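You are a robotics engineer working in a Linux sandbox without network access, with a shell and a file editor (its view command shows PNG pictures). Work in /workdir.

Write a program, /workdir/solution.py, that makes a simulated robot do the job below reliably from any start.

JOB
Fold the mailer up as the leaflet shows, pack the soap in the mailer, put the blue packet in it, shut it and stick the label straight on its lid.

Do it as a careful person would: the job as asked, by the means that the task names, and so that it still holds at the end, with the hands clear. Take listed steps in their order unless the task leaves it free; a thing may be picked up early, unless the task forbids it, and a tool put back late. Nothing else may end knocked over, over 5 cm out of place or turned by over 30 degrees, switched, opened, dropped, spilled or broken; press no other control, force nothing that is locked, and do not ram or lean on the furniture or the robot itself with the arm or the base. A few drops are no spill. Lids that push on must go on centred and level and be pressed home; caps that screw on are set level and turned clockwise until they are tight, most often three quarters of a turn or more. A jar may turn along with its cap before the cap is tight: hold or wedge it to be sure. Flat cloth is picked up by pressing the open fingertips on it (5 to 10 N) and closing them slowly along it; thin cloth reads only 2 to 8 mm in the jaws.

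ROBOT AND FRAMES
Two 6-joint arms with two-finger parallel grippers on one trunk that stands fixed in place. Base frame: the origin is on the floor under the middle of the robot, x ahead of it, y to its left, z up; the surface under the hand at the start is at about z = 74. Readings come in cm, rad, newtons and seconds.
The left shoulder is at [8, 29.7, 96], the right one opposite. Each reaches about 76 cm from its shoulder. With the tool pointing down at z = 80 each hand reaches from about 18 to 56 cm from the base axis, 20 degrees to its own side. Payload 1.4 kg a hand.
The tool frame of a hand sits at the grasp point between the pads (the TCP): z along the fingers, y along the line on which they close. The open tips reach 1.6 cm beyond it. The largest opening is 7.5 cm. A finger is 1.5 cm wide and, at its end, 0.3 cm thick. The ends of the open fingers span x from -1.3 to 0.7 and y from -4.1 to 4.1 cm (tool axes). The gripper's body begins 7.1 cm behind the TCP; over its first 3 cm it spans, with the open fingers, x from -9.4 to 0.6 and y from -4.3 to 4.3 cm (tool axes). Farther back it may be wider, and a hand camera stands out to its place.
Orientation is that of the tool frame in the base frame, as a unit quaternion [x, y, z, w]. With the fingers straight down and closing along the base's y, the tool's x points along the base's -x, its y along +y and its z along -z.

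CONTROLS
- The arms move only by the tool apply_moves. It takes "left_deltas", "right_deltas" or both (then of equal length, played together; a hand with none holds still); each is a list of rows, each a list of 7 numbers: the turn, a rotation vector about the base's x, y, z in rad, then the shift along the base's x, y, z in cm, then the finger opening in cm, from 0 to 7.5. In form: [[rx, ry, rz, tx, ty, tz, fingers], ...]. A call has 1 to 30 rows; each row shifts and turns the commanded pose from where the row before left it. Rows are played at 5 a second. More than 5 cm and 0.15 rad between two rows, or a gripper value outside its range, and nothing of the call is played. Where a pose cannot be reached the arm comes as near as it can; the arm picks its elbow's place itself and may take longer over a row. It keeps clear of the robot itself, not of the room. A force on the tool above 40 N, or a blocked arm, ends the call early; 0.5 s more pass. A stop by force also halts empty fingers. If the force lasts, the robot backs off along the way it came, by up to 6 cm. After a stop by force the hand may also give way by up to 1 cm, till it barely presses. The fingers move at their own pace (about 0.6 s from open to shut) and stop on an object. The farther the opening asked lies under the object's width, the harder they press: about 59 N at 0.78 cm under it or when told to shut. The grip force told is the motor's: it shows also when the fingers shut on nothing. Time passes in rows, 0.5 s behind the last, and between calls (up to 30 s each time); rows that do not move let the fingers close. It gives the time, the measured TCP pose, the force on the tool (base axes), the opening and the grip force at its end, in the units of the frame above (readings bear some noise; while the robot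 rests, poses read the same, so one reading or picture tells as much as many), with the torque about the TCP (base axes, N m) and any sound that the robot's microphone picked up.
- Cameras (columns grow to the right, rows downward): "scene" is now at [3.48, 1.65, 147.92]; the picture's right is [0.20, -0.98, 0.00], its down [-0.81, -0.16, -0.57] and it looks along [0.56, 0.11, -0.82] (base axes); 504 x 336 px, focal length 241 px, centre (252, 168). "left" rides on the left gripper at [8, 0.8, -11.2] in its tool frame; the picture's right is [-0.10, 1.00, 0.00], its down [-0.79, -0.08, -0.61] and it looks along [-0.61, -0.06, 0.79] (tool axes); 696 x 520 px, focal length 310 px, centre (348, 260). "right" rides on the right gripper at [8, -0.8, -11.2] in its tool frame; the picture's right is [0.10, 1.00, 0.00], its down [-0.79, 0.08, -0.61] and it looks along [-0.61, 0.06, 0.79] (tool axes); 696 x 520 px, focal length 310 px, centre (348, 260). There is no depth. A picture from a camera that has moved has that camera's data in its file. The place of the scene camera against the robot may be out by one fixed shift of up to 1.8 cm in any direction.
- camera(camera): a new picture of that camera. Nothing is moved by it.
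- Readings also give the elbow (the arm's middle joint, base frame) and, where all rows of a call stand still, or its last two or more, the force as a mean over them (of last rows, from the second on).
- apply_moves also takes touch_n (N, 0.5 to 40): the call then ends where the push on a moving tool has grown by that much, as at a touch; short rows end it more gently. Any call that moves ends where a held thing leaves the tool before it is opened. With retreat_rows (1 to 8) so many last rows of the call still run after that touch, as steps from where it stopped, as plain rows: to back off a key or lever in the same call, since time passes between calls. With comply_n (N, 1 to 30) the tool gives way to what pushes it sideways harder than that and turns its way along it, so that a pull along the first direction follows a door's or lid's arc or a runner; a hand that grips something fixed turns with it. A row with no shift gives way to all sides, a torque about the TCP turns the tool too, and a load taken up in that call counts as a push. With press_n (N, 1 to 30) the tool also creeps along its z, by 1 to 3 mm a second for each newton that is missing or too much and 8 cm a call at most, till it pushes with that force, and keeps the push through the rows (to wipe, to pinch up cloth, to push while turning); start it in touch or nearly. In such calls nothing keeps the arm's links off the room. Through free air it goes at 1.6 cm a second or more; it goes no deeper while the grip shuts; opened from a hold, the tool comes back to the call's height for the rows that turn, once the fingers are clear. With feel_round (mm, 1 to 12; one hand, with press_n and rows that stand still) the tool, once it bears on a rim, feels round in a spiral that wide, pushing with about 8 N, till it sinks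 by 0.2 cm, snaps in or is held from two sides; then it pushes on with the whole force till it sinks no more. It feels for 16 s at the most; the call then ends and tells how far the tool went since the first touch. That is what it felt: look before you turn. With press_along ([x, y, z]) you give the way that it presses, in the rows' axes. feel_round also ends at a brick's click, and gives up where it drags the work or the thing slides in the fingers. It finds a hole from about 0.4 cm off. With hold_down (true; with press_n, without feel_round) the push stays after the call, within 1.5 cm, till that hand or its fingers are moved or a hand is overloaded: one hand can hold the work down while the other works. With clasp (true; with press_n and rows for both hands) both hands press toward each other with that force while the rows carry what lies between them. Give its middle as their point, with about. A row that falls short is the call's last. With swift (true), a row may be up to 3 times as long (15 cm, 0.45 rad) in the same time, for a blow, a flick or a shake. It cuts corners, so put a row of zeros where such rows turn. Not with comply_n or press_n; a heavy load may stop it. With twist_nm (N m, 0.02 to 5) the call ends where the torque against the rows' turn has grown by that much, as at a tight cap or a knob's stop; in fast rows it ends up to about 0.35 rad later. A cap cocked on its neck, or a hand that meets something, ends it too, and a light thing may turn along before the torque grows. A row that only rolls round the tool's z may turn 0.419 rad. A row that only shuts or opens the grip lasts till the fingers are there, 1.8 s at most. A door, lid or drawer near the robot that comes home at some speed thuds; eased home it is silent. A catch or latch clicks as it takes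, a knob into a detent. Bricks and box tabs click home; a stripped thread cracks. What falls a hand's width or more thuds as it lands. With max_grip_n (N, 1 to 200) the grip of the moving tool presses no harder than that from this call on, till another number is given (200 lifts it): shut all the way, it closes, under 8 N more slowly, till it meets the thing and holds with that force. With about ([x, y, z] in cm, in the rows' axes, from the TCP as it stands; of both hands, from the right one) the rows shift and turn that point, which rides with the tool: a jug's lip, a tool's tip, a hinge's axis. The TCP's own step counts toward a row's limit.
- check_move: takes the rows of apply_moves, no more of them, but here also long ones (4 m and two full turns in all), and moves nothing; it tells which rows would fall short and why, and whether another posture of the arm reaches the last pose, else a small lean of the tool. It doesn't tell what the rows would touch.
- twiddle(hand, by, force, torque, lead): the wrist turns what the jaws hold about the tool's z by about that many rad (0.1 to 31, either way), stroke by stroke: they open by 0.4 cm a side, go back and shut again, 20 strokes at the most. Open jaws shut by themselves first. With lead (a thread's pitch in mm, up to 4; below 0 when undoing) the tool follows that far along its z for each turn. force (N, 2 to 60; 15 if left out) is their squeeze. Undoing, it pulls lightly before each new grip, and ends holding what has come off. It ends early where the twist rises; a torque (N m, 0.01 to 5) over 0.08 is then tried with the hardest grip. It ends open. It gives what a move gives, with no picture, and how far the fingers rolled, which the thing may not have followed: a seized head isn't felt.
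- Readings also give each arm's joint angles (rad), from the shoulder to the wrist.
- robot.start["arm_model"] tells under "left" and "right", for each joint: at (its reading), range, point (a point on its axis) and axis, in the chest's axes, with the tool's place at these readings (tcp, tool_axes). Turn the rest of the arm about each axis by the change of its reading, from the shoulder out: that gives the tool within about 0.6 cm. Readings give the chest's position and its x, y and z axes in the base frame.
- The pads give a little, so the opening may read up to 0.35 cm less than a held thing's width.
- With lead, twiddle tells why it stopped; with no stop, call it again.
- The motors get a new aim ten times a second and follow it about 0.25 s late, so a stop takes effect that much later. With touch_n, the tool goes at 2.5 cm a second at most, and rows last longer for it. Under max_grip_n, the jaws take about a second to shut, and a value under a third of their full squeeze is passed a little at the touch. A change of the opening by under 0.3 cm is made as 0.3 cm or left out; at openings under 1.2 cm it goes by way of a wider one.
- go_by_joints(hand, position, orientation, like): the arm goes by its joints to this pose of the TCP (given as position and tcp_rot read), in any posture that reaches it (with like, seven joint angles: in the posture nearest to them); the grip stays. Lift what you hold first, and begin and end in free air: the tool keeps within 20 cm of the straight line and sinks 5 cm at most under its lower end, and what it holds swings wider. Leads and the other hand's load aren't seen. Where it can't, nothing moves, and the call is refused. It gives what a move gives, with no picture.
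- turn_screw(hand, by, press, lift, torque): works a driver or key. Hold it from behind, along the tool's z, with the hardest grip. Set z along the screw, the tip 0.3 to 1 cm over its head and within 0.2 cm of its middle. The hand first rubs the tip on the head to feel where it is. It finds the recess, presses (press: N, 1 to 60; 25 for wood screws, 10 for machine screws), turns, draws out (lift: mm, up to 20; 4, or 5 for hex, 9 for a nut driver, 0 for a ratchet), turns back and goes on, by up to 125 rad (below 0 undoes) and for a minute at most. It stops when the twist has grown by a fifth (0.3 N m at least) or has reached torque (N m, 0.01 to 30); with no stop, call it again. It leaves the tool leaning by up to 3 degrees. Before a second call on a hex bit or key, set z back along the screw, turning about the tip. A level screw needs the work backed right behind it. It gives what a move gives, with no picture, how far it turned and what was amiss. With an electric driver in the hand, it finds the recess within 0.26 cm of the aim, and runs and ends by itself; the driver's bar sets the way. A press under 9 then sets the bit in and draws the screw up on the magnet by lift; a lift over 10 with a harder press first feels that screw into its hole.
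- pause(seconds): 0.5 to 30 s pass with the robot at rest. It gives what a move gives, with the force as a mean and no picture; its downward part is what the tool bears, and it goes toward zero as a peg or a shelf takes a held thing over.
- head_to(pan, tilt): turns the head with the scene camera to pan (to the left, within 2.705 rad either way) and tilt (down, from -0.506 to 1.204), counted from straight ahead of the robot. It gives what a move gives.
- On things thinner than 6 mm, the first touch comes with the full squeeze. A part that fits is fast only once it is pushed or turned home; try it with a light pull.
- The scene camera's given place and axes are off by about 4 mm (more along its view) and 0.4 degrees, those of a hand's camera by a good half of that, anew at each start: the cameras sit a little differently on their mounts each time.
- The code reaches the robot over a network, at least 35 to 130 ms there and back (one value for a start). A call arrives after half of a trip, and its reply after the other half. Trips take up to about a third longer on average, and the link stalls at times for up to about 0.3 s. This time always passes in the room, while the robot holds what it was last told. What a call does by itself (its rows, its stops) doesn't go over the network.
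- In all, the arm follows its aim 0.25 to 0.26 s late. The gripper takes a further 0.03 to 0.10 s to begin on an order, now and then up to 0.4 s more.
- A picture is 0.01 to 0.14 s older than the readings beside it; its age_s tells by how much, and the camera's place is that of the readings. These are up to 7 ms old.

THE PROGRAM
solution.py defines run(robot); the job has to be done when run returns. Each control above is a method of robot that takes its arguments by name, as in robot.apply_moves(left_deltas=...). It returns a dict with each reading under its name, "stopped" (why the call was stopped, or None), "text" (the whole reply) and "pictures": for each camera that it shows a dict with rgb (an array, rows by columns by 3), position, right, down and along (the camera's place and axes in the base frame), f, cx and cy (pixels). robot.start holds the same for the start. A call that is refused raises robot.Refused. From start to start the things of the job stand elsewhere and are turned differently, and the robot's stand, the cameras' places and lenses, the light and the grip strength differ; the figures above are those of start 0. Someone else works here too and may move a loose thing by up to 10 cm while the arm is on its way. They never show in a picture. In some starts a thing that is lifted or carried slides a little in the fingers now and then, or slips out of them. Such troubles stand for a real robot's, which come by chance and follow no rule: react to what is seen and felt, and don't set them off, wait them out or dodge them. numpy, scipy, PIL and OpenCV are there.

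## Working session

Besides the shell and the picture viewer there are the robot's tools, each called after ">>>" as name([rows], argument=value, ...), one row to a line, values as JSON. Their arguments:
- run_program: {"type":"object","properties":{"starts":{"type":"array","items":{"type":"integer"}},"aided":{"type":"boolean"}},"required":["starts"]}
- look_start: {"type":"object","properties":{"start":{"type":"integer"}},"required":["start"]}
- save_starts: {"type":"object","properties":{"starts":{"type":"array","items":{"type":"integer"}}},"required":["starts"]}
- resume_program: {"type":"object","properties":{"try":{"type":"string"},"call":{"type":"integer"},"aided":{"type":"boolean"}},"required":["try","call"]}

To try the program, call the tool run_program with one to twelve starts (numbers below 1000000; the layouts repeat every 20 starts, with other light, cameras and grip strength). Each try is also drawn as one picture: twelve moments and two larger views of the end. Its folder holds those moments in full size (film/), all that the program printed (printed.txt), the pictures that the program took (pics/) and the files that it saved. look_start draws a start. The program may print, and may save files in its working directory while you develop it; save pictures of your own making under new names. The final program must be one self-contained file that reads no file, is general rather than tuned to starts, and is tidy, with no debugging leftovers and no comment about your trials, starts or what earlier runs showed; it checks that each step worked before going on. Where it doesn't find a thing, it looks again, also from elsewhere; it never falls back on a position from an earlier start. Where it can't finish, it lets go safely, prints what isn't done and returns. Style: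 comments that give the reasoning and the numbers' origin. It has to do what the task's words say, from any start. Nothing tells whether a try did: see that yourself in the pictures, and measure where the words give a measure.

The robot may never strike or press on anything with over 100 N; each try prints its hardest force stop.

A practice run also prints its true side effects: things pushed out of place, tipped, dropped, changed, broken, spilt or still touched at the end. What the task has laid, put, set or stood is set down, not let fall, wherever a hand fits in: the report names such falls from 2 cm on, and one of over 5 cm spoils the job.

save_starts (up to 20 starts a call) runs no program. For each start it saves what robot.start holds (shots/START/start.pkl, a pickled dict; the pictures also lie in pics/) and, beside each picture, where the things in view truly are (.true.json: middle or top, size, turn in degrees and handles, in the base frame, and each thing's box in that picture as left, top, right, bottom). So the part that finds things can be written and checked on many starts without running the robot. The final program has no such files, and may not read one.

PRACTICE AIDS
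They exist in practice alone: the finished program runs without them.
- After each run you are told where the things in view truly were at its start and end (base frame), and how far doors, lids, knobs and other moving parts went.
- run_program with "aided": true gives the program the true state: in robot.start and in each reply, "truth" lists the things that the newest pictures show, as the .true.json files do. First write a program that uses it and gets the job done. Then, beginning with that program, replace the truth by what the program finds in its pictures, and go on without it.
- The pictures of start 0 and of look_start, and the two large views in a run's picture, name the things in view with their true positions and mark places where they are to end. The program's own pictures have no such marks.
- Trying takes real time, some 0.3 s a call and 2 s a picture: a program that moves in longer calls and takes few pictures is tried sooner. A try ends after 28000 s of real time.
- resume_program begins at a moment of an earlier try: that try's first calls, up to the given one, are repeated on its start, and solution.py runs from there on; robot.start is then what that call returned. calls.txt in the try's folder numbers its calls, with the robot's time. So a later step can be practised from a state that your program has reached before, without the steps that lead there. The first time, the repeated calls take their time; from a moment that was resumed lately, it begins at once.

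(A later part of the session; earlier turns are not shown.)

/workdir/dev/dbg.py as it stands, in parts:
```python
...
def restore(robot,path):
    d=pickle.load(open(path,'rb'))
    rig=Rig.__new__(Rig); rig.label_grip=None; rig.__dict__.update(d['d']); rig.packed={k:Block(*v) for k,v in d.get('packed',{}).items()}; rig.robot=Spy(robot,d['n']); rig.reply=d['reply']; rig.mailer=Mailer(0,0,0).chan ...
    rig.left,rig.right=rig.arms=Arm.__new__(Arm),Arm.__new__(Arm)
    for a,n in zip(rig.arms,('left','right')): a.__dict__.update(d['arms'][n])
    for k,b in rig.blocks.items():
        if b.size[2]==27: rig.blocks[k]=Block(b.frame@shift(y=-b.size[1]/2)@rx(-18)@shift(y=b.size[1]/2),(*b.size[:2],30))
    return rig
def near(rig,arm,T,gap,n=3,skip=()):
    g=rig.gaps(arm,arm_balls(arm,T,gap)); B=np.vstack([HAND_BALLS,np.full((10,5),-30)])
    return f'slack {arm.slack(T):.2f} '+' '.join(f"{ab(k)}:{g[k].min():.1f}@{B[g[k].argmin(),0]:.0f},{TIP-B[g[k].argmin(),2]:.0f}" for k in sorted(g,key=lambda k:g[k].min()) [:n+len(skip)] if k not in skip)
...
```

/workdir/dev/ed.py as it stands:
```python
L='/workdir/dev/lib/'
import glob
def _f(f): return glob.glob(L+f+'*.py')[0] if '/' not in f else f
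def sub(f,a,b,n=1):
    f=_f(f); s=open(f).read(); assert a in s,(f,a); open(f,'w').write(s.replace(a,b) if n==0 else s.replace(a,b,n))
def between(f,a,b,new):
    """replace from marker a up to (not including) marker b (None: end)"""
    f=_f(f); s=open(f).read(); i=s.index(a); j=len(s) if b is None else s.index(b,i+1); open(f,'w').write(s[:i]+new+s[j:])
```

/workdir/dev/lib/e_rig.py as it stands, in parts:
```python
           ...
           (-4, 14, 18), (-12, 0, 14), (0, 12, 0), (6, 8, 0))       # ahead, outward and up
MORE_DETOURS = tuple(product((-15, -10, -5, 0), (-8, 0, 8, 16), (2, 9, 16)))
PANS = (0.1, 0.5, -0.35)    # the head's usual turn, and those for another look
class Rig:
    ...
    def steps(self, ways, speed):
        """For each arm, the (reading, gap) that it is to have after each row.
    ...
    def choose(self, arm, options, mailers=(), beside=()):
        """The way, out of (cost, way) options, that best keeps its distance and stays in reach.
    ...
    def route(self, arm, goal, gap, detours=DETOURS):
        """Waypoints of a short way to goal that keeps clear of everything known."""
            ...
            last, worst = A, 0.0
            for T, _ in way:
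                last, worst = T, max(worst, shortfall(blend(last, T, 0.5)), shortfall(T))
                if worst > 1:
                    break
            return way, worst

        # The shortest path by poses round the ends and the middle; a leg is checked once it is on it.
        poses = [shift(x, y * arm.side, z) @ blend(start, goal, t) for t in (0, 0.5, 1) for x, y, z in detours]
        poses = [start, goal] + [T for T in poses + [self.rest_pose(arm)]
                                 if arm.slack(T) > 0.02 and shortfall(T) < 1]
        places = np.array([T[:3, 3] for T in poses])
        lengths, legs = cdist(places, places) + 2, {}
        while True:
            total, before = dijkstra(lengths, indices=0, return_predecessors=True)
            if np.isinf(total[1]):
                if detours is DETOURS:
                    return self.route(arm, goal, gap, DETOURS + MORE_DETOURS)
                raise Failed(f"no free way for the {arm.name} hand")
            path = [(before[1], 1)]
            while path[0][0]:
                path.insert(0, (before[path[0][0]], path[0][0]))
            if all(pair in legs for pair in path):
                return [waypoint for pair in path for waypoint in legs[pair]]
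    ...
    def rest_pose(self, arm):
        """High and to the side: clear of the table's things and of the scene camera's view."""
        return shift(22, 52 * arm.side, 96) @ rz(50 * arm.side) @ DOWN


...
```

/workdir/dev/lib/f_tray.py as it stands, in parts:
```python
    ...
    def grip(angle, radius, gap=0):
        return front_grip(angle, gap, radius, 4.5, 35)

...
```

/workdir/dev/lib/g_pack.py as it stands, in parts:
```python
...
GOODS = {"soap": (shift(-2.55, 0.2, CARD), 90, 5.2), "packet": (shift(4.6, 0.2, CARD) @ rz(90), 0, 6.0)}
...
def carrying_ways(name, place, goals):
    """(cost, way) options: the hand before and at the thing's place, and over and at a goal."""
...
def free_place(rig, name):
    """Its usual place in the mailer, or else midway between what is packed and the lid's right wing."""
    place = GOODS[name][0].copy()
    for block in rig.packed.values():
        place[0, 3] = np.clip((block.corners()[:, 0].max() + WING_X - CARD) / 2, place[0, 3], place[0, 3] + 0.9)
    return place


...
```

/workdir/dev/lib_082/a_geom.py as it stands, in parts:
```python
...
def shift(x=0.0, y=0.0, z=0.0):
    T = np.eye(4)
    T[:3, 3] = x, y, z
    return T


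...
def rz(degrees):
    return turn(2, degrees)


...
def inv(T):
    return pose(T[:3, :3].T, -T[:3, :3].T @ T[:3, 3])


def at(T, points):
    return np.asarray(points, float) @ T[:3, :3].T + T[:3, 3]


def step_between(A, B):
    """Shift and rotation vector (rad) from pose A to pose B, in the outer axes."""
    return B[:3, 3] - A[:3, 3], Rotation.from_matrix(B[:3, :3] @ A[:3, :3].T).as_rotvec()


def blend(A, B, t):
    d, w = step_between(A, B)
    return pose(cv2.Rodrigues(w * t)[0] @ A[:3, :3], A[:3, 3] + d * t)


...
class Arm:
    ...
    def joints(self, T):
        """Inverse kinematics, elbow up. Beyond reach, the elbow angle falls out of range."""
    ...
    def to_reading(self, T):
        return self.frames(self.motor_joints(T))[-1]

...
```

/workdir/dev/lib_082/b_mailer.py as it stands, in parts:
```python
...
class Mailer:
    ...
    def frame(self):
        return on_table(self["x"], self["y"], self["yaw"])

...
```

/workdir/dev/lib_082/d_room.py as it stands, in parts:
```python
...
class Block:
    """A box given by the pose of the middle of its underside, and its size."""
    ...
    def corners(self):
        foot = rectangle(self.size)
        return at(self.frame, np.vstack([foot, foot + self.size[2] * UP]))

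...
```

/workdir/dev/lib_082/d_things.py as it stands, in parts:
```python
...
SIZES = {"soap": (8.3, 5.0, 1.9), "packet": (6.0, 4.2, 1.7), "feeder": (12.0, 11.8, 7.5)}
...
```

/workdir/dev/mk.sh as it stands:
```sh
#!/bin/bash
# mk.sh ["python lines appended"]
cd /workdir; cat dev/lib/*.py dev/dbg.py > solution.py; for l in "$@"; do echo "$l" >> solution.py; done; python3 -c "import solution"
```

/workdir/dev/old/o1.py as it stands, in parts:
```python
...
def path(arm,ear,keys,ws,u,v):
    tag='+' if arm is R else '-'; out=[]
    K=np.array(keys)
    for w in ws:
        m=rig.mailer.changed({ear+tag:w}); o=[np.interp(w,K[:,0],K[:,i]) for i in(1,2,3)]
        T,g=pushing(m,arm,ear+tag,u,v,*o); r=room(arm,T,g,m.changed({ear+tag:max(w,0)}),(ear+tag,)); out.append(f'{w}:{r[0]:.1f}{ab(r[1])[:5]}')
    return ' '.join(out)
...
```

View /workdir/v/a.png

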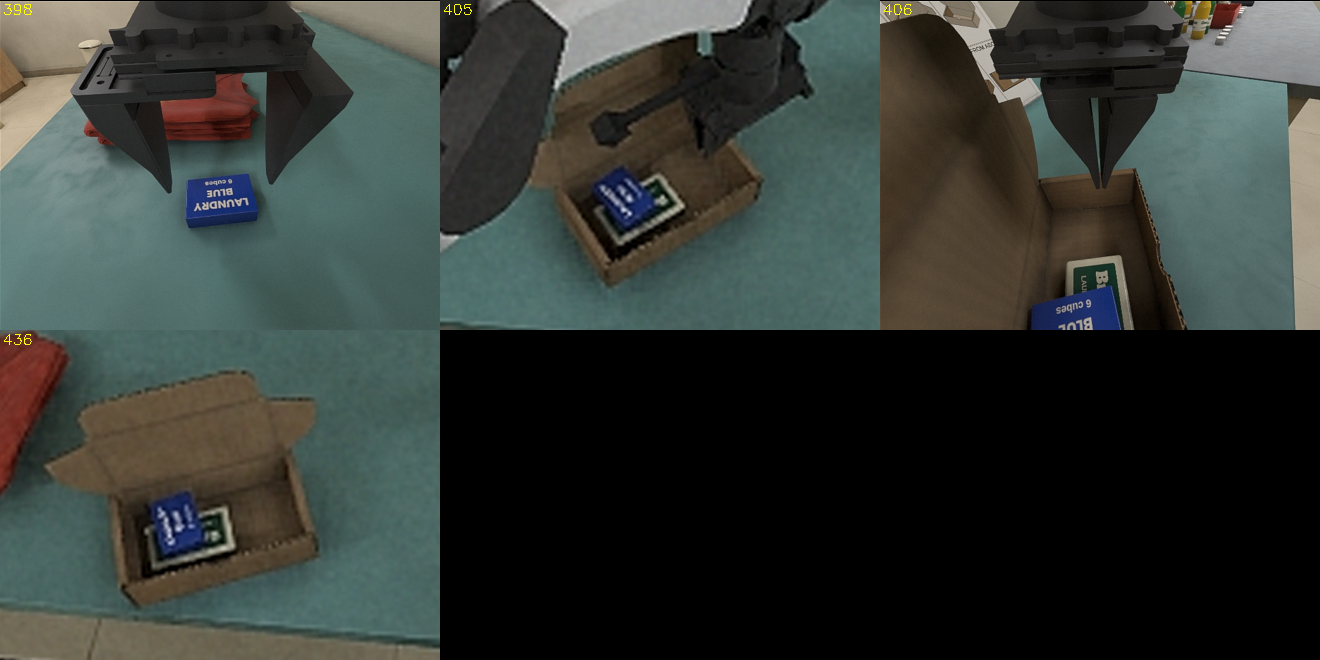

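```bash
cd /workdir && for d in runs/07[4-9]_* runs/082_* runs/089_*; do [ -f $d/log.txt ] && echo ${d#runs/} $(awk '/pick_up:[0-9]+ go L g/{t=$1} /(pack|make_room):[0-9]+ travel L/{ if(t){printf "[%s %ds %s] ", substr($2,1,4), $1-t, $NF; t=0}} /slipped/{printf "SLIP "}' $d/log.txt); done | grep "\[" | sed -E 's/=[-0-9.]+,[-0-9.]+,/ z/g' | cut -c1-200
```

```text
074_start80 [pack 7s soap z82.9,-52,3]
074_start81 [make 2s packet z78.2,44,0] [pack 9s soap z83.4,-53,0] [pack 11s packet z82.9,37,1]
074_start86 [make 3s soap z78.3,-90,0] [pack 6s soap z74.9,-81,0] SLIP [pack 4s soap z83.4,-52,1] [pack 7s packet z82.9,-142,0]
074_start87 [pack 6s soap z82.6,-52,3] [pack 9s packet z83,39,2]
074_start89 [make 3s soap z78.2,-89,0] [make 3s packet z78,-179,0] [pack 10s soap z83.2,128,1]
074_start91 [make 3s soap z78.1,135,0] [make 3s packet z74.8,17,0] SLIP [make 1s packet z78.5,2,0] [pack 5s soap z83,129,1] [pack 12s packet z82.8,-140,1]
074_start94 [make 2s soap z78.6,135,1] [make 3s packet z78.2,0,0] [pack 7s soap z74.9,136,0] SLIP [pack 6s soap z82.9,129,3] [pack 8s packet z74.8,-23,0] SLIP [pack 5s |] SLIP [pack 6s packet z82.9,38
074_start95 [make 4s soap z78.4,-90,1] [make 3s packet z78.6,46,1] [pack 8s soap z82.9,129,2] [pack 12s packet z82.9,40,1]
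074_start96 [make 2s soap z78.3,135,0] [pack 6s soap z83.2,128,1]
074_start97 [make 3s soap z78.4,-44,1] [make 3s packet z78.2,-133,1] [pack 6s soap z83.3,-51,1] [pack 12s packet z83.3,39,1]
074_start99 [make 5s packet z78.3,0,2] [pack 5s soap z83.2,128,1] [pack 7s packet z83,-141,2]
082_start100 [pack 7s soap z83.1,-52,1] [pack 10s packet z82.6,38,3]
082_start101 [pack 9s soap z83.2,-53,0] [pack 13s packet z83,-144,0]
082_start102 [make 3s packet z78.1,-134,0] [pack 9s soap z83,-52,0] [pack 8s packet z82.9,-142,1]
082_start103 [make 3s soap z78.1,-180,0] [pack 7s soap z83.1,128,0] [pack 6s packet z83.2,-142,1]
082_start104 [pack 10s soap z83.4,-53,1] [pack 12s packet z83,37,0]
082_start105 [make 3s packet z78.3,-135,1] [pack 6s soap z82.9,127,1] [pack 7s packet z82.8,-143,1]
082_start108 [make 5s packet z78.4,-179,1] [pack 12s packet z82.8,38,1]
082_start110 [make 3s soap z78.2,90,1] [make 4s packet z78.5,-179,1] [pack 10s soap z83.1,-51,1] [pack 12s packet z82.6,39,1]
082_start111 [make 3s soap z78.2,90,0] [make 5s packet z74.8,49,0] SLIP [make 3s packet z78.6,0,1]
082_start112 [make 1s soap z78.6,-134,0] [make 4s packet z78.7,-179,1] [pack 7s soap z83.1,128,1]
082_start116 [make 4s soap z78.4,90,0] [pack 10s soap z83.1,-52,0] [pack 11s packet z82.9,-142,0]
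089_start106 [make 3s soap z78.4,-91,1] [pack 10s soap z83.3,128,1] [pack 7s packet z83.1,-142,1]
089_start107 [pack 5s soap z83.2,-52,1] [pack 9s packet z83.1,38,1]
089_start109 [make 4s soap z74.9,-135,0] SLIP [make 2s soap z78.3,180,0] [make 3s packet z78.3,-135,0] [pack 5s soap z83.1,128,3] [pack 7s packet z83.1,-142,1]
089_start114 [make 2s soap z78.5,135,0] [make 3s packet z78.4,0,0] [pack 12s soap z83,-51,0] [pack 7s packet z83.2,-141,0]
089_start115 [make 4s soap z78.2,-90,1] [make 3s packet z78.6,1,1] [pack 8s soap z82.8,129,1] [pack 10s packet z82.5,-141,1]
089_start117 [make 2s soap z78.6,-45,1] [make 2s packet z78.1,-134,0] [pack 12s soap z83.4,128,0] [pack 12s packet z83.2,37,0]
089_start118 [make 1s packet z78.5,46,1] [pack 7s soap z83,-51,1]
089_start119 [make 2s soap z78.2,135,0] [make 4s packet z78.2,0,2] [pack 6s soap z83.1,128,1] [pack 7s packet z83,-142,2]
089_start123 [make 4s soap z78.2,-180,0] [pack 6s packet z83,-142,1]
089_start131 [make 3s soap z77.9,135,0] [make 3s packet z78.4,0,1] [pack 5s soap z83.1,128,1] [pack 11s packet z83.1,-141,1]
089_start132 [make 2s soap z78.2,-134,0] [make 4s packet z78.7,-179,1] [pack 6s soap z83.2,128,1] [pack 12s packet z77,44,0] SLIP
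089_start133 [pack 6s soap z83.2,129,1] [pack 11s packet z83.2,39,0]
```

```bash
cd /workdir && cat dev/lib/d_things.py; sed -n 1,25p dev/lib/d_room.py; sed -n 48,80p dev/lib/d_room.py; for s in 86 94; do grep -B3 -A1 "left hand): the held" runs/074_start$s/log.txt | grep -B3 -A0 "pack:.*travel" | cut -c1-120; done
```

```text
# --------------------------------------------------------------------------- the other things
# Sizes as measured in top views.

SIZES = {"soap": (8.3, 5.0, 1.9), "packet": (6.0, 4.2, 1.7), "feeder": (12.0, 11.8, 7.5)}
LABEL = (5.0, 7.5)
FEEDER_FROM_LABEL = shift(y=4.56)       # the label's barcode end juts out 2.4 cm over the feeder


def rim_pattern(size, step, within, without, hollow=False):
    """+1 on a strip inside a rectangle's edge, and -1 on a strip outside it; if hollow, on one inside too."""
    grid = stencil(np.hypot(*size[:2]) / 2 + 1.5 * without, step)
    core, inner, edge, outer = (grid.draw(rectangle(size, grow - step / 2))
                                for grow in (-within - 0.5 * hollow, -within, 0, without))
    return 2 * edge - 2 * inner + core - outer


def find_rectangle(top_view, size, grid, yaws, hollow=False):
    """Match a rectangle to the votes that top_view(grid) gives: roughly first, then finely."""
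    _, (x, y, yaw) = match(top_view(grid), grid, rim_pattern(size, grid.step, 0.7, 1.2, hollow), yaws)
    grid = Grid((x, y), (7.5, 7.5), 0.07)
    pattern = rim_pattern(size, grid.step, 0.65 if hollow else 0.45, 0.6, hollow)
    score, place = match(top_view(grid), grid, pattern, yaw + np.arange(-7, 7.1, 0.5))
    return score, on_table(*place)


def find_goods(view, name, grid=TABLE_MAP, base=0.0, feeder=None):
    """The pose of the soap or the packet, lying at the given height over the table, or None.

    Given the feeder, the white label on it is not taken for the soap.
    """
    top = TABLE + base + SIZES[name][2]
    pale = view.pale if feeder is None else view.pale & ~view.within(feeder.corners())

    def soap(grid):
        # Its cream border, 0.65 cm wide, is brighter than the green panel and than what it lies on.
        light = view.top_view(view.light, grid, top)
        ridge = 10 * (light - cv2.GaussianBlur(light, (0, 0), 0.5 / grid.step))
        return np.clip(ridge, -1, view.top_view(pale, grid, top))

    def packet(grid):
        # Print and glare on it are pale, so pale counts where blue is next to it.
        span = 2 * int(1.5 * view.f / (view.camera[2, 3] - top)) + 1
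        mask = view.blue | pale & (cv2.blur(view.blue.astype(np.float32), (span, span)) > 0.04)
        mask = cv2.morphologyEx(mask.astype(np.uint8), cv2.MORPH_CLOSE, np.ones((span, span)))
        # Its sides are blue too, or dark in the shade; only its footprint is covered at both heights.
        return 2 * np.minimum(view.top_view(mask, grid, top), view.top_view(mask | view.dark, grid, TABLE + base)) - 1

    score, place = find_rectangle(soap if name == "soap" else packet, SIZES[name], grid, range(0, 180, 6), name == "soap")
    view.score = score
    return shift(z=base) @ place if score > 0.45 else None


def find_feeder(view):
    """The feeder's rough pose: a dark square with the white label on its edge."""
    grid = stencil(13, TABLE_MAP.step)
    label, top = grid.draw(rectangle(LABEL, -0.3)), grid.draw(at(FEEDER_FROM_LABEL, rectangle(SIZES["feeder"], -0.3)))
    found = []
    for limit in (-0.5, -0.2, 0.15):        # between black and white, in deep shade and in full light
        votes = view.top_view((view.pale | view.dark) * np.sign(view.light - limit), TABLE_MAP, TABLE + SIZES["feeder"][2])
        found.append(match(votes, TABLE_MAP, label - top * (1 - label), range(-180, 180, 6)))
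    score, place = max(found)
    view.score = score
    return on_table(*place) @ FEEDER_FROM_LABEL if score > 0.78 else None


def find_label(view, near, height):
    """The pose, at table height, of the label that lies at the given height near a known pose."""
    def votes(grid):
        # It is the brightest thing about: split halfway between it and what lies round it.
        light = view.top_view(np.exp(view.light) * ~(view.table | view.card), grid, TABLE + height)
        return np.clip(4 * light / max(np.percentile(light, 98), 1.0) - 2.6, -1, 1)

    score, place = find_rectangle(votes, LABEL, Grid(near[:2, 3], (10, 10), 0.2), yaw_of(near) + np.arange(-30, 31, 5))
    view.score = score
    return place if score > 0.5 else None


def table_outline(view):
    """The outline of the table top, as far as it is in view."""
    top = cv2.morphologyEx(view.top_view(view.table, TABLE_MAP, TABLE), cv2.MORPH_OPEN, np.ones((7, 7)))
    return cv2.convexHull(TABLE_MAP.xy[top > 0.5].astype(np.float32))[:, 0]


def find_clutter(view, mailer, known):
    """Blocks round whatever else is on the table."""
    hidden = view.cover(mailer)
    for block in known:
        hidden[view.within(block.corners())] = 1
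    other = view.top_view(~view.table & (cv2.dilate(hidden, np.ones((7, 7))) == 0), TABLE_MAP, TABLE)
    other = cv2.morphologyEx(other * TABLE_MAP.draw(table_outline(view)), cv2.MORPH_OPEN, np.ones((7, 7)))
    count, parts = cv2.connectedComponents((other > 0.5).astype(np.uint8))
    pale = view.top_view(view.pale, TABLE_MAP, TABLE)
    blocks = []
    for part in range(1, count):
        hull = cv2.convexHull(TABLE_MAP.xy[parts == part].astype(np.float32))
        corners = cv2.approxPolyDP(hull, 0.6, True)[:, 0]
        # A tall thing's image leans away from the camera; its foot is the side toward the robot.
        foot = min(np.roll(corners, -1, 0) - corners, key=lambda side: side[1])
        turned = rz(np.degrees(np.arctan2(foot[1], foot[0])))
        p = TABLE_MAP.xy[parts == part] @ turned[:2, :2]
        near, depth = p[:, 1].min(), np.ptp(p[:, 1])
        lean, height = 0, 6                                     # folded washing and the like
        if pale[parts == part].mean() > 0.5 and np.ptp(p[:, 0]) > 20:
            lean, height, p = 18, 30, p[p[:, 1] < near + 2.5]   # the leaflet, no wider than its foot
        frame = turned @ shift((p[:, 0].min() + p[:, 0].max()) / 2, near, TABLE) @ rx(-lean) @ shift(y=depth / 2)
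        blocks.append(Block(frame, (np.ptp(p[:, 0]), depth, height)))
    return blocks


# --------------------------------------------------------------------------- keeping clear

HEEL, TOE = -0.85, 0.7      # a fingertip's corners along the tool's x; the toe is on the camera's side


def _hand_balls():
    """Balls (x, y, z, radius, finger) that fill the shut hand, in the tool's frame."""
    balls = []
    for h in (0.2, 0.7, 1.3, 2.0, 2.8, 3.7, 4.7, 5.9, 7.2):        # height over the fingertips
        r = (0.27 + 0.28 * h) / 2
        back = np.interp(h, [0, 1, 3, 5, 8.7], [HEEL, -1.2, -3.0, -5.5, -9.4])
        for x in np.linspace(back + r, TOE - r, int((TOE - back) / (r + 0.35)) + 1):
            balls += [(x, side * r, TIP - h, r, side) for side in (1, -1)]
    balls += [(x, y, -8.6, 1.7, 0) for x in np.linspace(-8, -0.8, 4) for y in np.linspace(-2.9, 2.9, 4)]
    balls += [(-4.4, 0, z, 3.5, 0) for z in (-11.5, -14, -16.6)]                      # motor
    balls += [(x, 0, -13, 1.1, 0) for x in (0, 2, 4, 6)] + [(8.6, 0, -12.2, 2.3, 0)]    # camera
    return np.array(balls)


HAND_BALLS = _hand_balls()
LINK_RADII = [3.5] * 2 + [4.3] * 8      # the wrist's motor, which juts out, and the forearm
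# How much of the usual 2 cm margin each ball is let off, as the fingers taper toward the work.
TOUCHING = np.r_[np.clip(2.2 - 0.25 * (TIP - HAND_BALLS[:, 2]), 0, 2), np.zeros(len(LINK_RADII))]


    """name -> each ball's distance from that panel."""
    gaps = {}
    for name, T in mailer.placements().items():
        p = at(inv(T), balls[..., :3])
        normals, offsets = PANEL_SIDES[name]
        beside = np.maximum((p[..., :2] @ normals.T - offsets).max(-1), 0)
        gaps[name] = np.hypot(beside, np.maximum(np.abs(p[..., 2] - CARD / 2) - CARD / 2, 0)) - balls[..., 3]
    return gaps


class Block:
    """A box given by the pose of the middle of its underside, and its size."""

    def __init__(self, frame, size):
        self.frame, self.size = frame, np.array(size, float)

    def corners(self):
        foot = rectangle(self.size)
        return at(self.frame, np.vstack([foot, foot + self.size[2] * UP]))

    def gaps(self, balls):
        p = at(inv(self.frame), balls[..., :3]) - [0, 0, self.size[2] / 2]
        beyond = np.abs(p) - self.size / 2
        return np.linalg.norm(np.maximum(beyond, 0), axis=-1) + np.minimum(beyond.max(-1), 0) - balls[..., 3]


TRUNK = Block(shift(6, 0, 83.3), (20, 80, 6))       # the plate that carries the arms


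def ball_gaps(balls, others):
    return (cdist(balls[:, :3], others[:, :3]) - others[:, 3]).min(1) - balls[:, 3]


699 pick_up:24 follow L g5.26 |
700 pick_up:28 go L g5.26 | soap=29.5,38,78.4,-90,0
   TEXT stopped in row 8 (left hand): the held thing left the tool; the comman
706 pack:13 travel L | soap=29.5,28.9,74.9,-81,0
647 pick_up:24 follow L g5.24 |
648 pick_up:28 go L g5.24 | soap=38,42,78.3,135,0
   TEXT stopped in row 4 (left hand): the held thing left the tool; the comman
655 pack:13 travel L | soap=37.4,40.7,74.9,136,0
--
717 pick_up:24 follow L g5.91 |
718 pick_up:28 go L g5.91 | packet=29.1,34.5,78.3,0,0
   TEXT stopped in row 5 (left hand): the held thing left the tool; the comman
726 pack:13 travel L | packet=30,29.2,74.8,-23,0
```

```bash
cd /workdir && grep -n "class Arm" -A48 dev/lib/a_geom.py | grep -n "def \|self\.[a-z_]* =" ; cat > dev/t10.py <<'E'
import sys,glob; sys.path.insert(0,'/workdir/dev'); sys.path.insert(0,'/workdir')
from vv import *
from multiprocessing import Pool
class Rb: start={}; Refused=Exception
def one(d):
    out=d[5:]
    for k,name in((8,'soap'),(9,'packet')):
        try: rig=restore(Rb,f'{d}/keep_{k}.pkl')
        except FileNotFoundError: continue
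        arm=rig.left; frame=rig.mailer.frame; place=rig.blocks.pop(name).frame
        arm.command=arm.reading=arm.to_reading(rig.rest_pose(arm))
        goals=[frame@free_place(rig,name)@rz(y) for y in(0,180)]
        try:
            (before,_),(grip,_),_,(goal,_)=choose_grip(rig,name,place,goals) if 'choose_grip' in globals() else rig.choose(arm,[(c+.15*np.linalg.norm(step_between(arm.here,w[0][0])[1]),w) for c,w in carrying_ways(name,place,goals)])
        except Failed: out+=' nudge'; continue
        arm.command=arm.reading=arm.to_reading(blend(before,grip,.4)); arm.gap_command=0; arm.gap=GOODS[name][2]
        arm.load=at(inv(grip),Block(place,SIZES[name]).corners())
        over=frame@shift(0,-1.5,8)@inv(frame)@goal; t=time.time()
        way=rig.route(arm,over,0); P=np.array([T[:3,3] for T,_ in way])
        out+=f' | {name} up {P[:,2].max()-grip[2,3]:.0f} len {np.linalg.norm(np.diff(P,axis=0),axis=1).sum():.0f} turn {np.degrees(arm.joints(over)[5]-arm.joints(grip)[5]):.0f} {len(rig.steps({arm:way},15)[arm])/5:.0f}s cpu {time.time()-t:.1f}'
    return out
if __name__=='__main__':
    print('\n'.join(Pool(4).map(one,sorted(glob.glob('runs/089_*')+glob.glob('runs/082_*')))))
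E
python3 dev/t10.py; nproc
```

```text
16:130-    def __init__(self, name, start):
17:131-        self.name = name
18:132-        self.side = 1 if name == "left" else -1
19:133-        self.foot = np.array([6.0, 30.0 * self.side, 96.0])
20:134-        self.error = np.zeros(15)
21:135-        self.end = "-" if name == "left" else "+"       # the end of the mailer on its side
22:136-        self.anchor = None                      # while it is at work: the frame that it works in
23:137-        self.load = NO_LOAD                     # the corners of what it carries, in the tool's frame
25:139-        self.command = self.reading.copy()      # the commanded pose, as the robot counts it
26:140-        self.gap_command = min(self.gap, 7.5)
27:141-        self.mount = inv(self.reading) @ camera_pose(start["pictures"][name])
29:143-    def take_reading(self, reply):
31:145-        self.reading = pose(rotation, reply[self.name + "_position"])
32:146-        self.force = np.array(reply[self.name + "_ft_force"], float)
33:147-        self.gap = float(reply[self.name + "_finger_gap"])
35:149-    def frames(self, q):
46:160-    def joints(self, T):
082_start100 | soap up 16 len 46 turn -59 6s cpu 2.9 | packet up 17 len 64 turn 96 7s cpu 31.5
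082_start101 | soap up 16 len 52 turn -62 7s cpu 2.6 | packet up 20 len 55 turn -112 10s cpu 2.9
082_start102 | soap up 16 len 51 turn -47 7s cpu 3.0 | packet up 20 len 55 turn 49 6s cpu 3.1
082_start103 | soap up 20 len 51 turn -3 5s cpu 3.4 | packet up 20 len 51 turn -21 4s cpu 2.8
082_start104 | soap up 20 len 57 turn -102 7s cpu 4.1 | packet up 26 len 63 turn -107 8s cpu 5.9
082_start105 | soap up 20 len 50 turn -45 6s cpu 3.1 | packet up 20 len 56 turn 51 5s cpu 2.1
082_start108 | soap up 16 len 42 turn -51 5s cpu 2.5 | packet up 22 len 68 turn -84 9s cpu 4.5
082_start110 | soap up 16 len 39 turn -88 7s cpu 2.2 | packet up 26 len 67 turn -96 10s cpu 5.1
082_start111
082_start112 | soap up 16 len 42 turn -38 5s cpu 2.2 | packet up 26 len 60 turn -89 8s cpu 4.0
082_start113
082_start116 | soap up 16 len 41 turn -81 7s cpu 2.2 | packet up 20 len 51 turn -107 8s cpu 3.2
089_start106 | soap up 16 len 42 turn -80 7s cpu 2.2 | packet up 22 len 64 turn 23 7s cpu 3.9
089_start107 | soap up 16 len 42 turn 4 4s cpu 1.9 nudge
089_start109 | soap up 16 len 46 turn 6 4s cpu 2.2 | packet up 21 len 60 turn 61 6s cpu 2.5
089_start114 | soap up 16 len 47 turn 51 4s cpu 1.6 | packet up 20 len 52 turn -83 5s cpu 2.7
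089_start115 | soap up 16 len 43 turn -68 7s cpu 1.4 | packet up 22 len 67 turn -87 8s cpu 4.2
089_start117 | soap up 18 len 56 turn -111 9s cpu 2.4 | packet up 26 len 76 turn -115 11s cpu 2.7
089_start118 | soap up 20 len 48 turn -27 5s cpu 2.0 | packet up 22 len 68 turn 50 7s cpu 5.9
089_start119 | soap up 16 len 47 turn 49 4s cpu 2.1 | packet up 20 len 54 turn -79 5s cpu 2.3
089_start123 | soap up 20 len 51 turn -2 5s cpu 3.2 | packet up 20 len 52 turn -22 4s cpu 2.4
089_start131 | soap up 16 len 42 turn 46 4s cpu 1.5 | packet up 26 len 69 turn -88 10s cpu 3.3
089_start132 | soap up 16 len 42 turn -38 5s cpu 1.7 | packet up 22 len 66 turn -89 8s cpu 4.0
089_start133 | soap up 16 len 48 turn -3 4s cpu 1.2 | packet up 22 len 65 turn -85 8s cpu 2.6
2
```

```bash
cd /workdir && cp -r dev/lib dev/lib_089 && python3 - <<'E'
import sys; sys.path.insert(0,'dev')
from ed import *
sub('e_',"""MORE_DETOURS = ""","""LEVEL_DETOURS = tuple(product((-8, -4, 0), (-5, 0, 7, 14, 21), (0,)))
MORE_DETOURS = """)
sub('e_',"""        poses = [shift(x, y * arm.side, z) @ blend(start, goal, t) for t in (0, 0.5, 1) for x, y, z in detours]
""","""        poses = [shift(x, y * arm.side, z) @ blend(start, goal, t) for t in (0, 0.5, 1) for x, y, z in detours]
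        poses += [shift(x, y * arm.side, z) @ goal for x, y, z in LEVEL_DETOURS if len(arm.load)]
""")
sub('e_',"""        lengths, legs = cdist(places, places) + 2, {}
""","""        lengths, legs = cdist(places, places) + 2, {}
        if len(arm.load):       # what is carried is kept low, in case it slips
            lengths += 8 * np.maximum(places[:, 2] - places[:2, 2].max(), 0)
""")
E
dev/mk.sh; python3 dev/t10.py
```

```text
082_start100 | soap up 9 len 41 turn -59 8s cpu 2.2 | packet up 12 len 73 turn 96 8s cpu 35.7
082_start101 | soap up 9 len 46 turn -62 8s cpu 2.0 | packet up 20 len 56 turn -112 10s cpu 13.7
082_start102 | soap up 9 len 45 turn -47 7s cpu 2.1 | packet up 20 len 60 turn 49 6s cpu 12.7
082_start103 | soap up 9 len 46 turn -3 5s cpu 2.3 | packet up 20 len 53 turn -21 5s cpu 10.2
082_start104 | soap up 10 len 53 turn -102 11s cpu 3.9 | packet up 26 len 71 turn -107 9s cpu 11.5
082_start105 | soap up 9 len 42 turn -45 7s cpu 2.1 | packet up 20 len 56 turn 51 5s cpu 10.7
082_start108 | soap up 9 len 37 turn -51 7s cpu 1.7 | packet up 26 len 71 turn -84 9s cpu 12.6
082_start110 | soap up 9 len 35 turn -88 9s cpu 2.4 | packet up 26 len 68 turn -96 10s cpu 10.1
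082_start111
082_start112 | soap up 9 len 37 turn -38 7s cpu 1.8 | packet up 26 len 70 turn -89 10s cpu 10.1
082_start113
082_start116 | soap up 9 len 37 turn -81 9s cpu 1.8 | packet up 20 len 57 turn -107 7s cpu 10.0
089_start106 | soap up 9 len 37 turn -80 9s cpu 1.9 | packet up 26 len 67 turn 23 7s cpu 12.9
089_start107 | soap up 9 len 35 turn 4 5s cpu 1.2 nudge
089_start109 | soap up 9 len 40 turn 6 4s cpu 1.7 | packet up 11 len 48 turn 61 5s cpu 4.6
089_start114 | soap up 9 len 41 turn 51 4s cpu 1.6 | packet up 20 len 52 turn -83 5s cpu 12.3
089_start115 | soap up 9 len 41 turn -68 8s cpu 2.4 | packet up 26 len 70 turn -87 9s cpu 10.7
089_start117 | soap up 9 len 41 turn -111 11s cpu 1.7 | packet up 26 len 77 turn -115 11s cpu 6.8
089_start118 | soap up 9 len 39 turn -27 7s cpu 1.6 | packet up 26 len 72 turn 50 8s cpu 17.2
089_start119 | soap up 9 len 41 turn 49 4s cpu 1.0 | packet up 20 len 54 turn -79 5s cpu 8.1
089_start123 | soap up 9 len 46 turn -2 5s cpu 2.4 | packet up 20 len 54 turn -22 5s cpu 8.5
089_start131 | soap up 9 len 35 turn 46 4s cpu 1.1 | packet up 26 len 70 turn -88 9s cpu 7.6
089_start132 | soap up 9 len 37 turn -38 7s cpu 1.5 | packet up 26 len 70 turn -89 10s cpu 7.7
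089_start133 | soap up 9 len 42 turn -3 5s cpu 4.2 | packet up 20 len 58 turn -85 7s cpu 6.2
```

```bash
cd /workdir && cat > /tmp/t.py <<'E'
import sys; sys.path.insert(0,'/workdir/dev'); sys.path.insert(0,'/workdir')
from vv import *
class Rb: start={}; Refused=Exception
for d in('runs/089_start132','runs/082_start103'):
    name='packet'; rig=restore(Rb,f'{d}/keep_9.pkl')
    arm=rig.left; frame=rig.mailer.frame; place=rig.blocks.pop(name).frame
    arm.command=arm.reading=arm.to_reading(rig.rest_pose(arm))
    goals=[frame@free_place(rig,name)@rz(y) for y in(0,180)]
    (before,_),(grip,_),_,(goal,_)=rig.choose(arm,[(c+.15*np.linalg.norm(step_between(arm.here,w[0][0])[1]),w) for c,w in carrying_ways(name,place,goals)])
    over=shift(0,-1.5,8)@inv(frame)@goal; print(over[:3])
    for y in(0,-2,-4):
        for x in(0,-8,-16,-24): print(x,y,near(rig,arm,frame@shift(x,y)@over,0),'|',near(rig,arm,frame@shift(x,y)@over,6,1))
E
python3 /tmp/t.py
```

```text
[[-0.99  0.    0.14  4.59]
 [ 0.01  1.    0.05 -1.38]
 [-0.14  0.05 -0.99 10.54]]
0 0 slack 0.50 tuck:2.3@-1,10 lid:3.9@-1,10 wing+:4.0@-1,10 | slack 0.50 tuck:1.4@-0,7
-8 0 slack 0.73 tuck:2.3@-1,10 lid:3.9@-1,10 wing-:4.2@-1,10 | slack 0.73 tuck:1.4@-0,7
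-16 0 slack 0.86 tuck:2.4@-6,10 rim-:3.7@-1,0 side-:3.8@-1,0 | slack 0.86 tuck:1.5@-5,7
-24 0 slack 0.70 trunk:2.8@9,14 lid:4.6@-8,10 tuck:4.9@-8,10 | slack 0.70 trunk:2.8@9,14
0 -2 slack 0.51 front:3.8@1,0 tuck:4.3@-1,10 rim+:4.6@-1,0 | slack 0.51 tuck:3.4@-0,7
-8 -2 slack 0.73 front:3.8@1,0 tuck:4.3@-1,10 lid:5.4@-1,10 | slack 0.73 tuck:3.4@-0,7
-16 -2 slack 0.86 rim-:3.7@-1,0 side-:3.8@-1,0 front:3.8@1,0 | slack 0.86 tuck:3.5@-5,7
-24 -2 slack 0.68 trunk:2.1@9,14 lid:6.1@-8,10 tuck:6.3@-8,10 | slack 0.68 trunk:1.8@-0,7
0 -4 slack 0.52 front:3.5@1,0 rim+:4.6@-1,0 inner+:4.6@-1,0 | slack 0.52 inner+:4.5@-1,0
-8 -4 slack 0.74 front:3.5@1,0 inner-:5.8@1,0 rim-:5.8@1,0 | slack 0.74 front:4.6@1,0
-16 -4 slack 0.86 front:3.5@1,0 rim-:3.7@-1,0 trunk:3.7@9,14 | slack 0.86 side-:3.6@-1,0
-24 -4 slack 0.67 trunk:1.8@9,14 front:7.0@-3,4 lid:7.7@-8,10 | slack 0.67 trunk:0.2@-0,7
[[-0.99  0.    0.14  4.62]
 [ 0.01  1.    0.05 -1.38]
 [-0.14  0.05 -0.99 10.54]]
0 0 slack 0.55 tuck:2.2@-1,10 lid:3.8@-1,10 wing+:3.9@-1,10 | slack 0.55 tuck:1.4@-0,7
-8 0 slack 0.77 tuck:2.2@-1,10 lid:3.8@-1,10 wing-:4.2@-1,10 | slack 0.77 tuck:1.4@-0,7
-16 0 slack 0.89 tuck:2.3@-6,10 rim-:3.7@-1,0 side-:3.8@-1,0 | slack 0.89 tuck:1.4@-5,7
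-24 0 slack 0.68 trunk:2.8@9,14 lid:4.6@-8,10 tuck:4.8@-8,10 | slack 0.68 trunk:2.8@9,14
0 -2 slack 0.55 front:3.8@1,0 tuck:4.2@-1,10 rim+:4.6@-1,0 | slack 0.55 tuck:3.4@-0,7
-8 -2 slack 0.77 front:3.8@1,0 tuck:4.2@-1,10 lid:5.4@-1,10 | slack 0.77 tuck:3.4@-0,7
-16 -2 slack 0.90 rim-:3.7@-1,0 side-:3.8@-1,0 front:3.8@1,0 | slack 0.90 tuck:3.4@-5,7
-24 -2 slack 0.66 trunk:2.1@9,14 lid:6.0@-8,10 tuck:6.2@-8,10 | slack 0.66 trunk:1.9@-0,7
0 -4 slack 0.56 front:3.5@1,0 rim+:4.6@-1,0 inner+:4.6@-1,0 | slack 0.56 inner+:4.4@-1,0
-8 -4 slack 0.77 front:3.5@1,0 inner-:5.8@1,0 rim-:5.8@1,0 | slack 0.77 front:4.6@1,0
-16 -4 slack 0.90 front:3.5@1,0 rim-:3.7@-1,0 side-:3.8@-1,0 | slack 0.90 side-:3.6@-1,0
-24 -4 slack 0.64 trunk:1.8@9,14 front:7.0@-3,4 lid:7.6@-8,10 | slack 0.64 trunk:0.3@-0,7
```

```bash
cd /workdir && python3 - <<'E'
import sys; sys.path.insert(0,'dev')
from ed import *
sub('e_',"""product((-8, -4, 0), (-5, 0, 7, 14, 21), (0,))""","""product((-15, -10, -5, 0), (0, 8, 16, 24, 32), (0,))""")
E
dev/mk.sh; python3 dev/t10.py
```

```text
082_start100 | soap up 9 len 44 turn -59 6s cpu 2.0 | packet up 10 len 69 turn 96 8s cpu 3.5
082_start101 | soap up 9 len 48 turn -62 8s cpu 1.9 | packet up 10 len 48 turn -112 11s cpu 2.6
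082_start102 | soap up 9 len 48 turn -47 8s cpu 1.9 | packet up 10 len 51 turn 49 6s cpu 2.0
082_start103 | soap up 9 len 50 turn -3 6s cpu 2.2 | packet up 10 len 44 turn -21 6s cpu 2.0
082_start104 | soap up 16 len 64 turn -102 7s cpu 7.1 | packet up 10 len 57 turn -107 11s cpu 3.1
082_start105 | soap up 9 len 44 turn -45 6s cpu 1.8 | packet up 9 len 46 turn 51 5s cpu 1.6
082_start108 | soap up 9 len 38 turn -51 6s cpu 1.7 | packet up 10 len 56 turn -84 10s cpu 2.4
082_start110 | soap up 9 len 37 turn -88 9s cpu 1.6 | packet up 9 len 55 turn -96 11s cpu 2.7
082_start111
082_start112 | soap up 9 len 39 turn -38 8s cpu 1.7 | packet up 10 len 56 turn -89 10s cpu 2.7
082_start113
082_start116 | soap up 9 len 39 turn -81 8s cpu 2.0 | packet up 10 len 51 turn -107 11s cpu 2.6
089_start106 | soap up 9 len 39 turn -80 10s cpu 2.1 | packet up 10 len 52 turn 23 5s cpu 1.9
089_start107 | soap up 9 len 37 turn 4 4s cpu 1.1 nudge
089_start109 | soap up 9 len 42 turn 6 4s cpu 1.6 | packet up 10 len 50 turn 61 5s cpu 1.8
089_start114 | soap up 9 len 43 turn 51 4s cpu 1.6 | packet up 10 len 46 turn -83 10s cpu 2.3
089_start115 | soap up 9 len 43 turn -68 8s cpu 1.9 | packet up 10 len 57 turn -87 10s cpu 2.7
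089_start117 | soap up 9 len 42 turn -111 10s cpu 1.9 | packet up 10 len 60 turn -115 12s cpu 2.0
089_start118 | soap up 9 len 43 turn -27 6s cpu 2.3 | packet up 10 len 53 turn 50 6s cpu 1.9
089_start119 | soap up 9 len 43 turn 49 4s cpu 1.6 | packet up 10 len 47 turn -79 10s cpu 2.4
089_start123 | soap up 9 len 49 turn -2 5s cpu 2.1 | packet up 10 len 44 turn -22 6s cpu 2.0
089_start131 | soap up 9 len 37 turn 46 4s cpu 1.2 | packet up 10 len 56 turn -88 10s cpu 1.5
089_start132 | soap up 9 len 40 turn -38 6s cpu 1.7 | packet up 10 len 56 turn -89 10s cpu 1.3
089_start133 | soap up 9 len 44 turn -3 5s cpu 0.6 | packet up 9 len 53 turn -85 10s cpu 1.4
```

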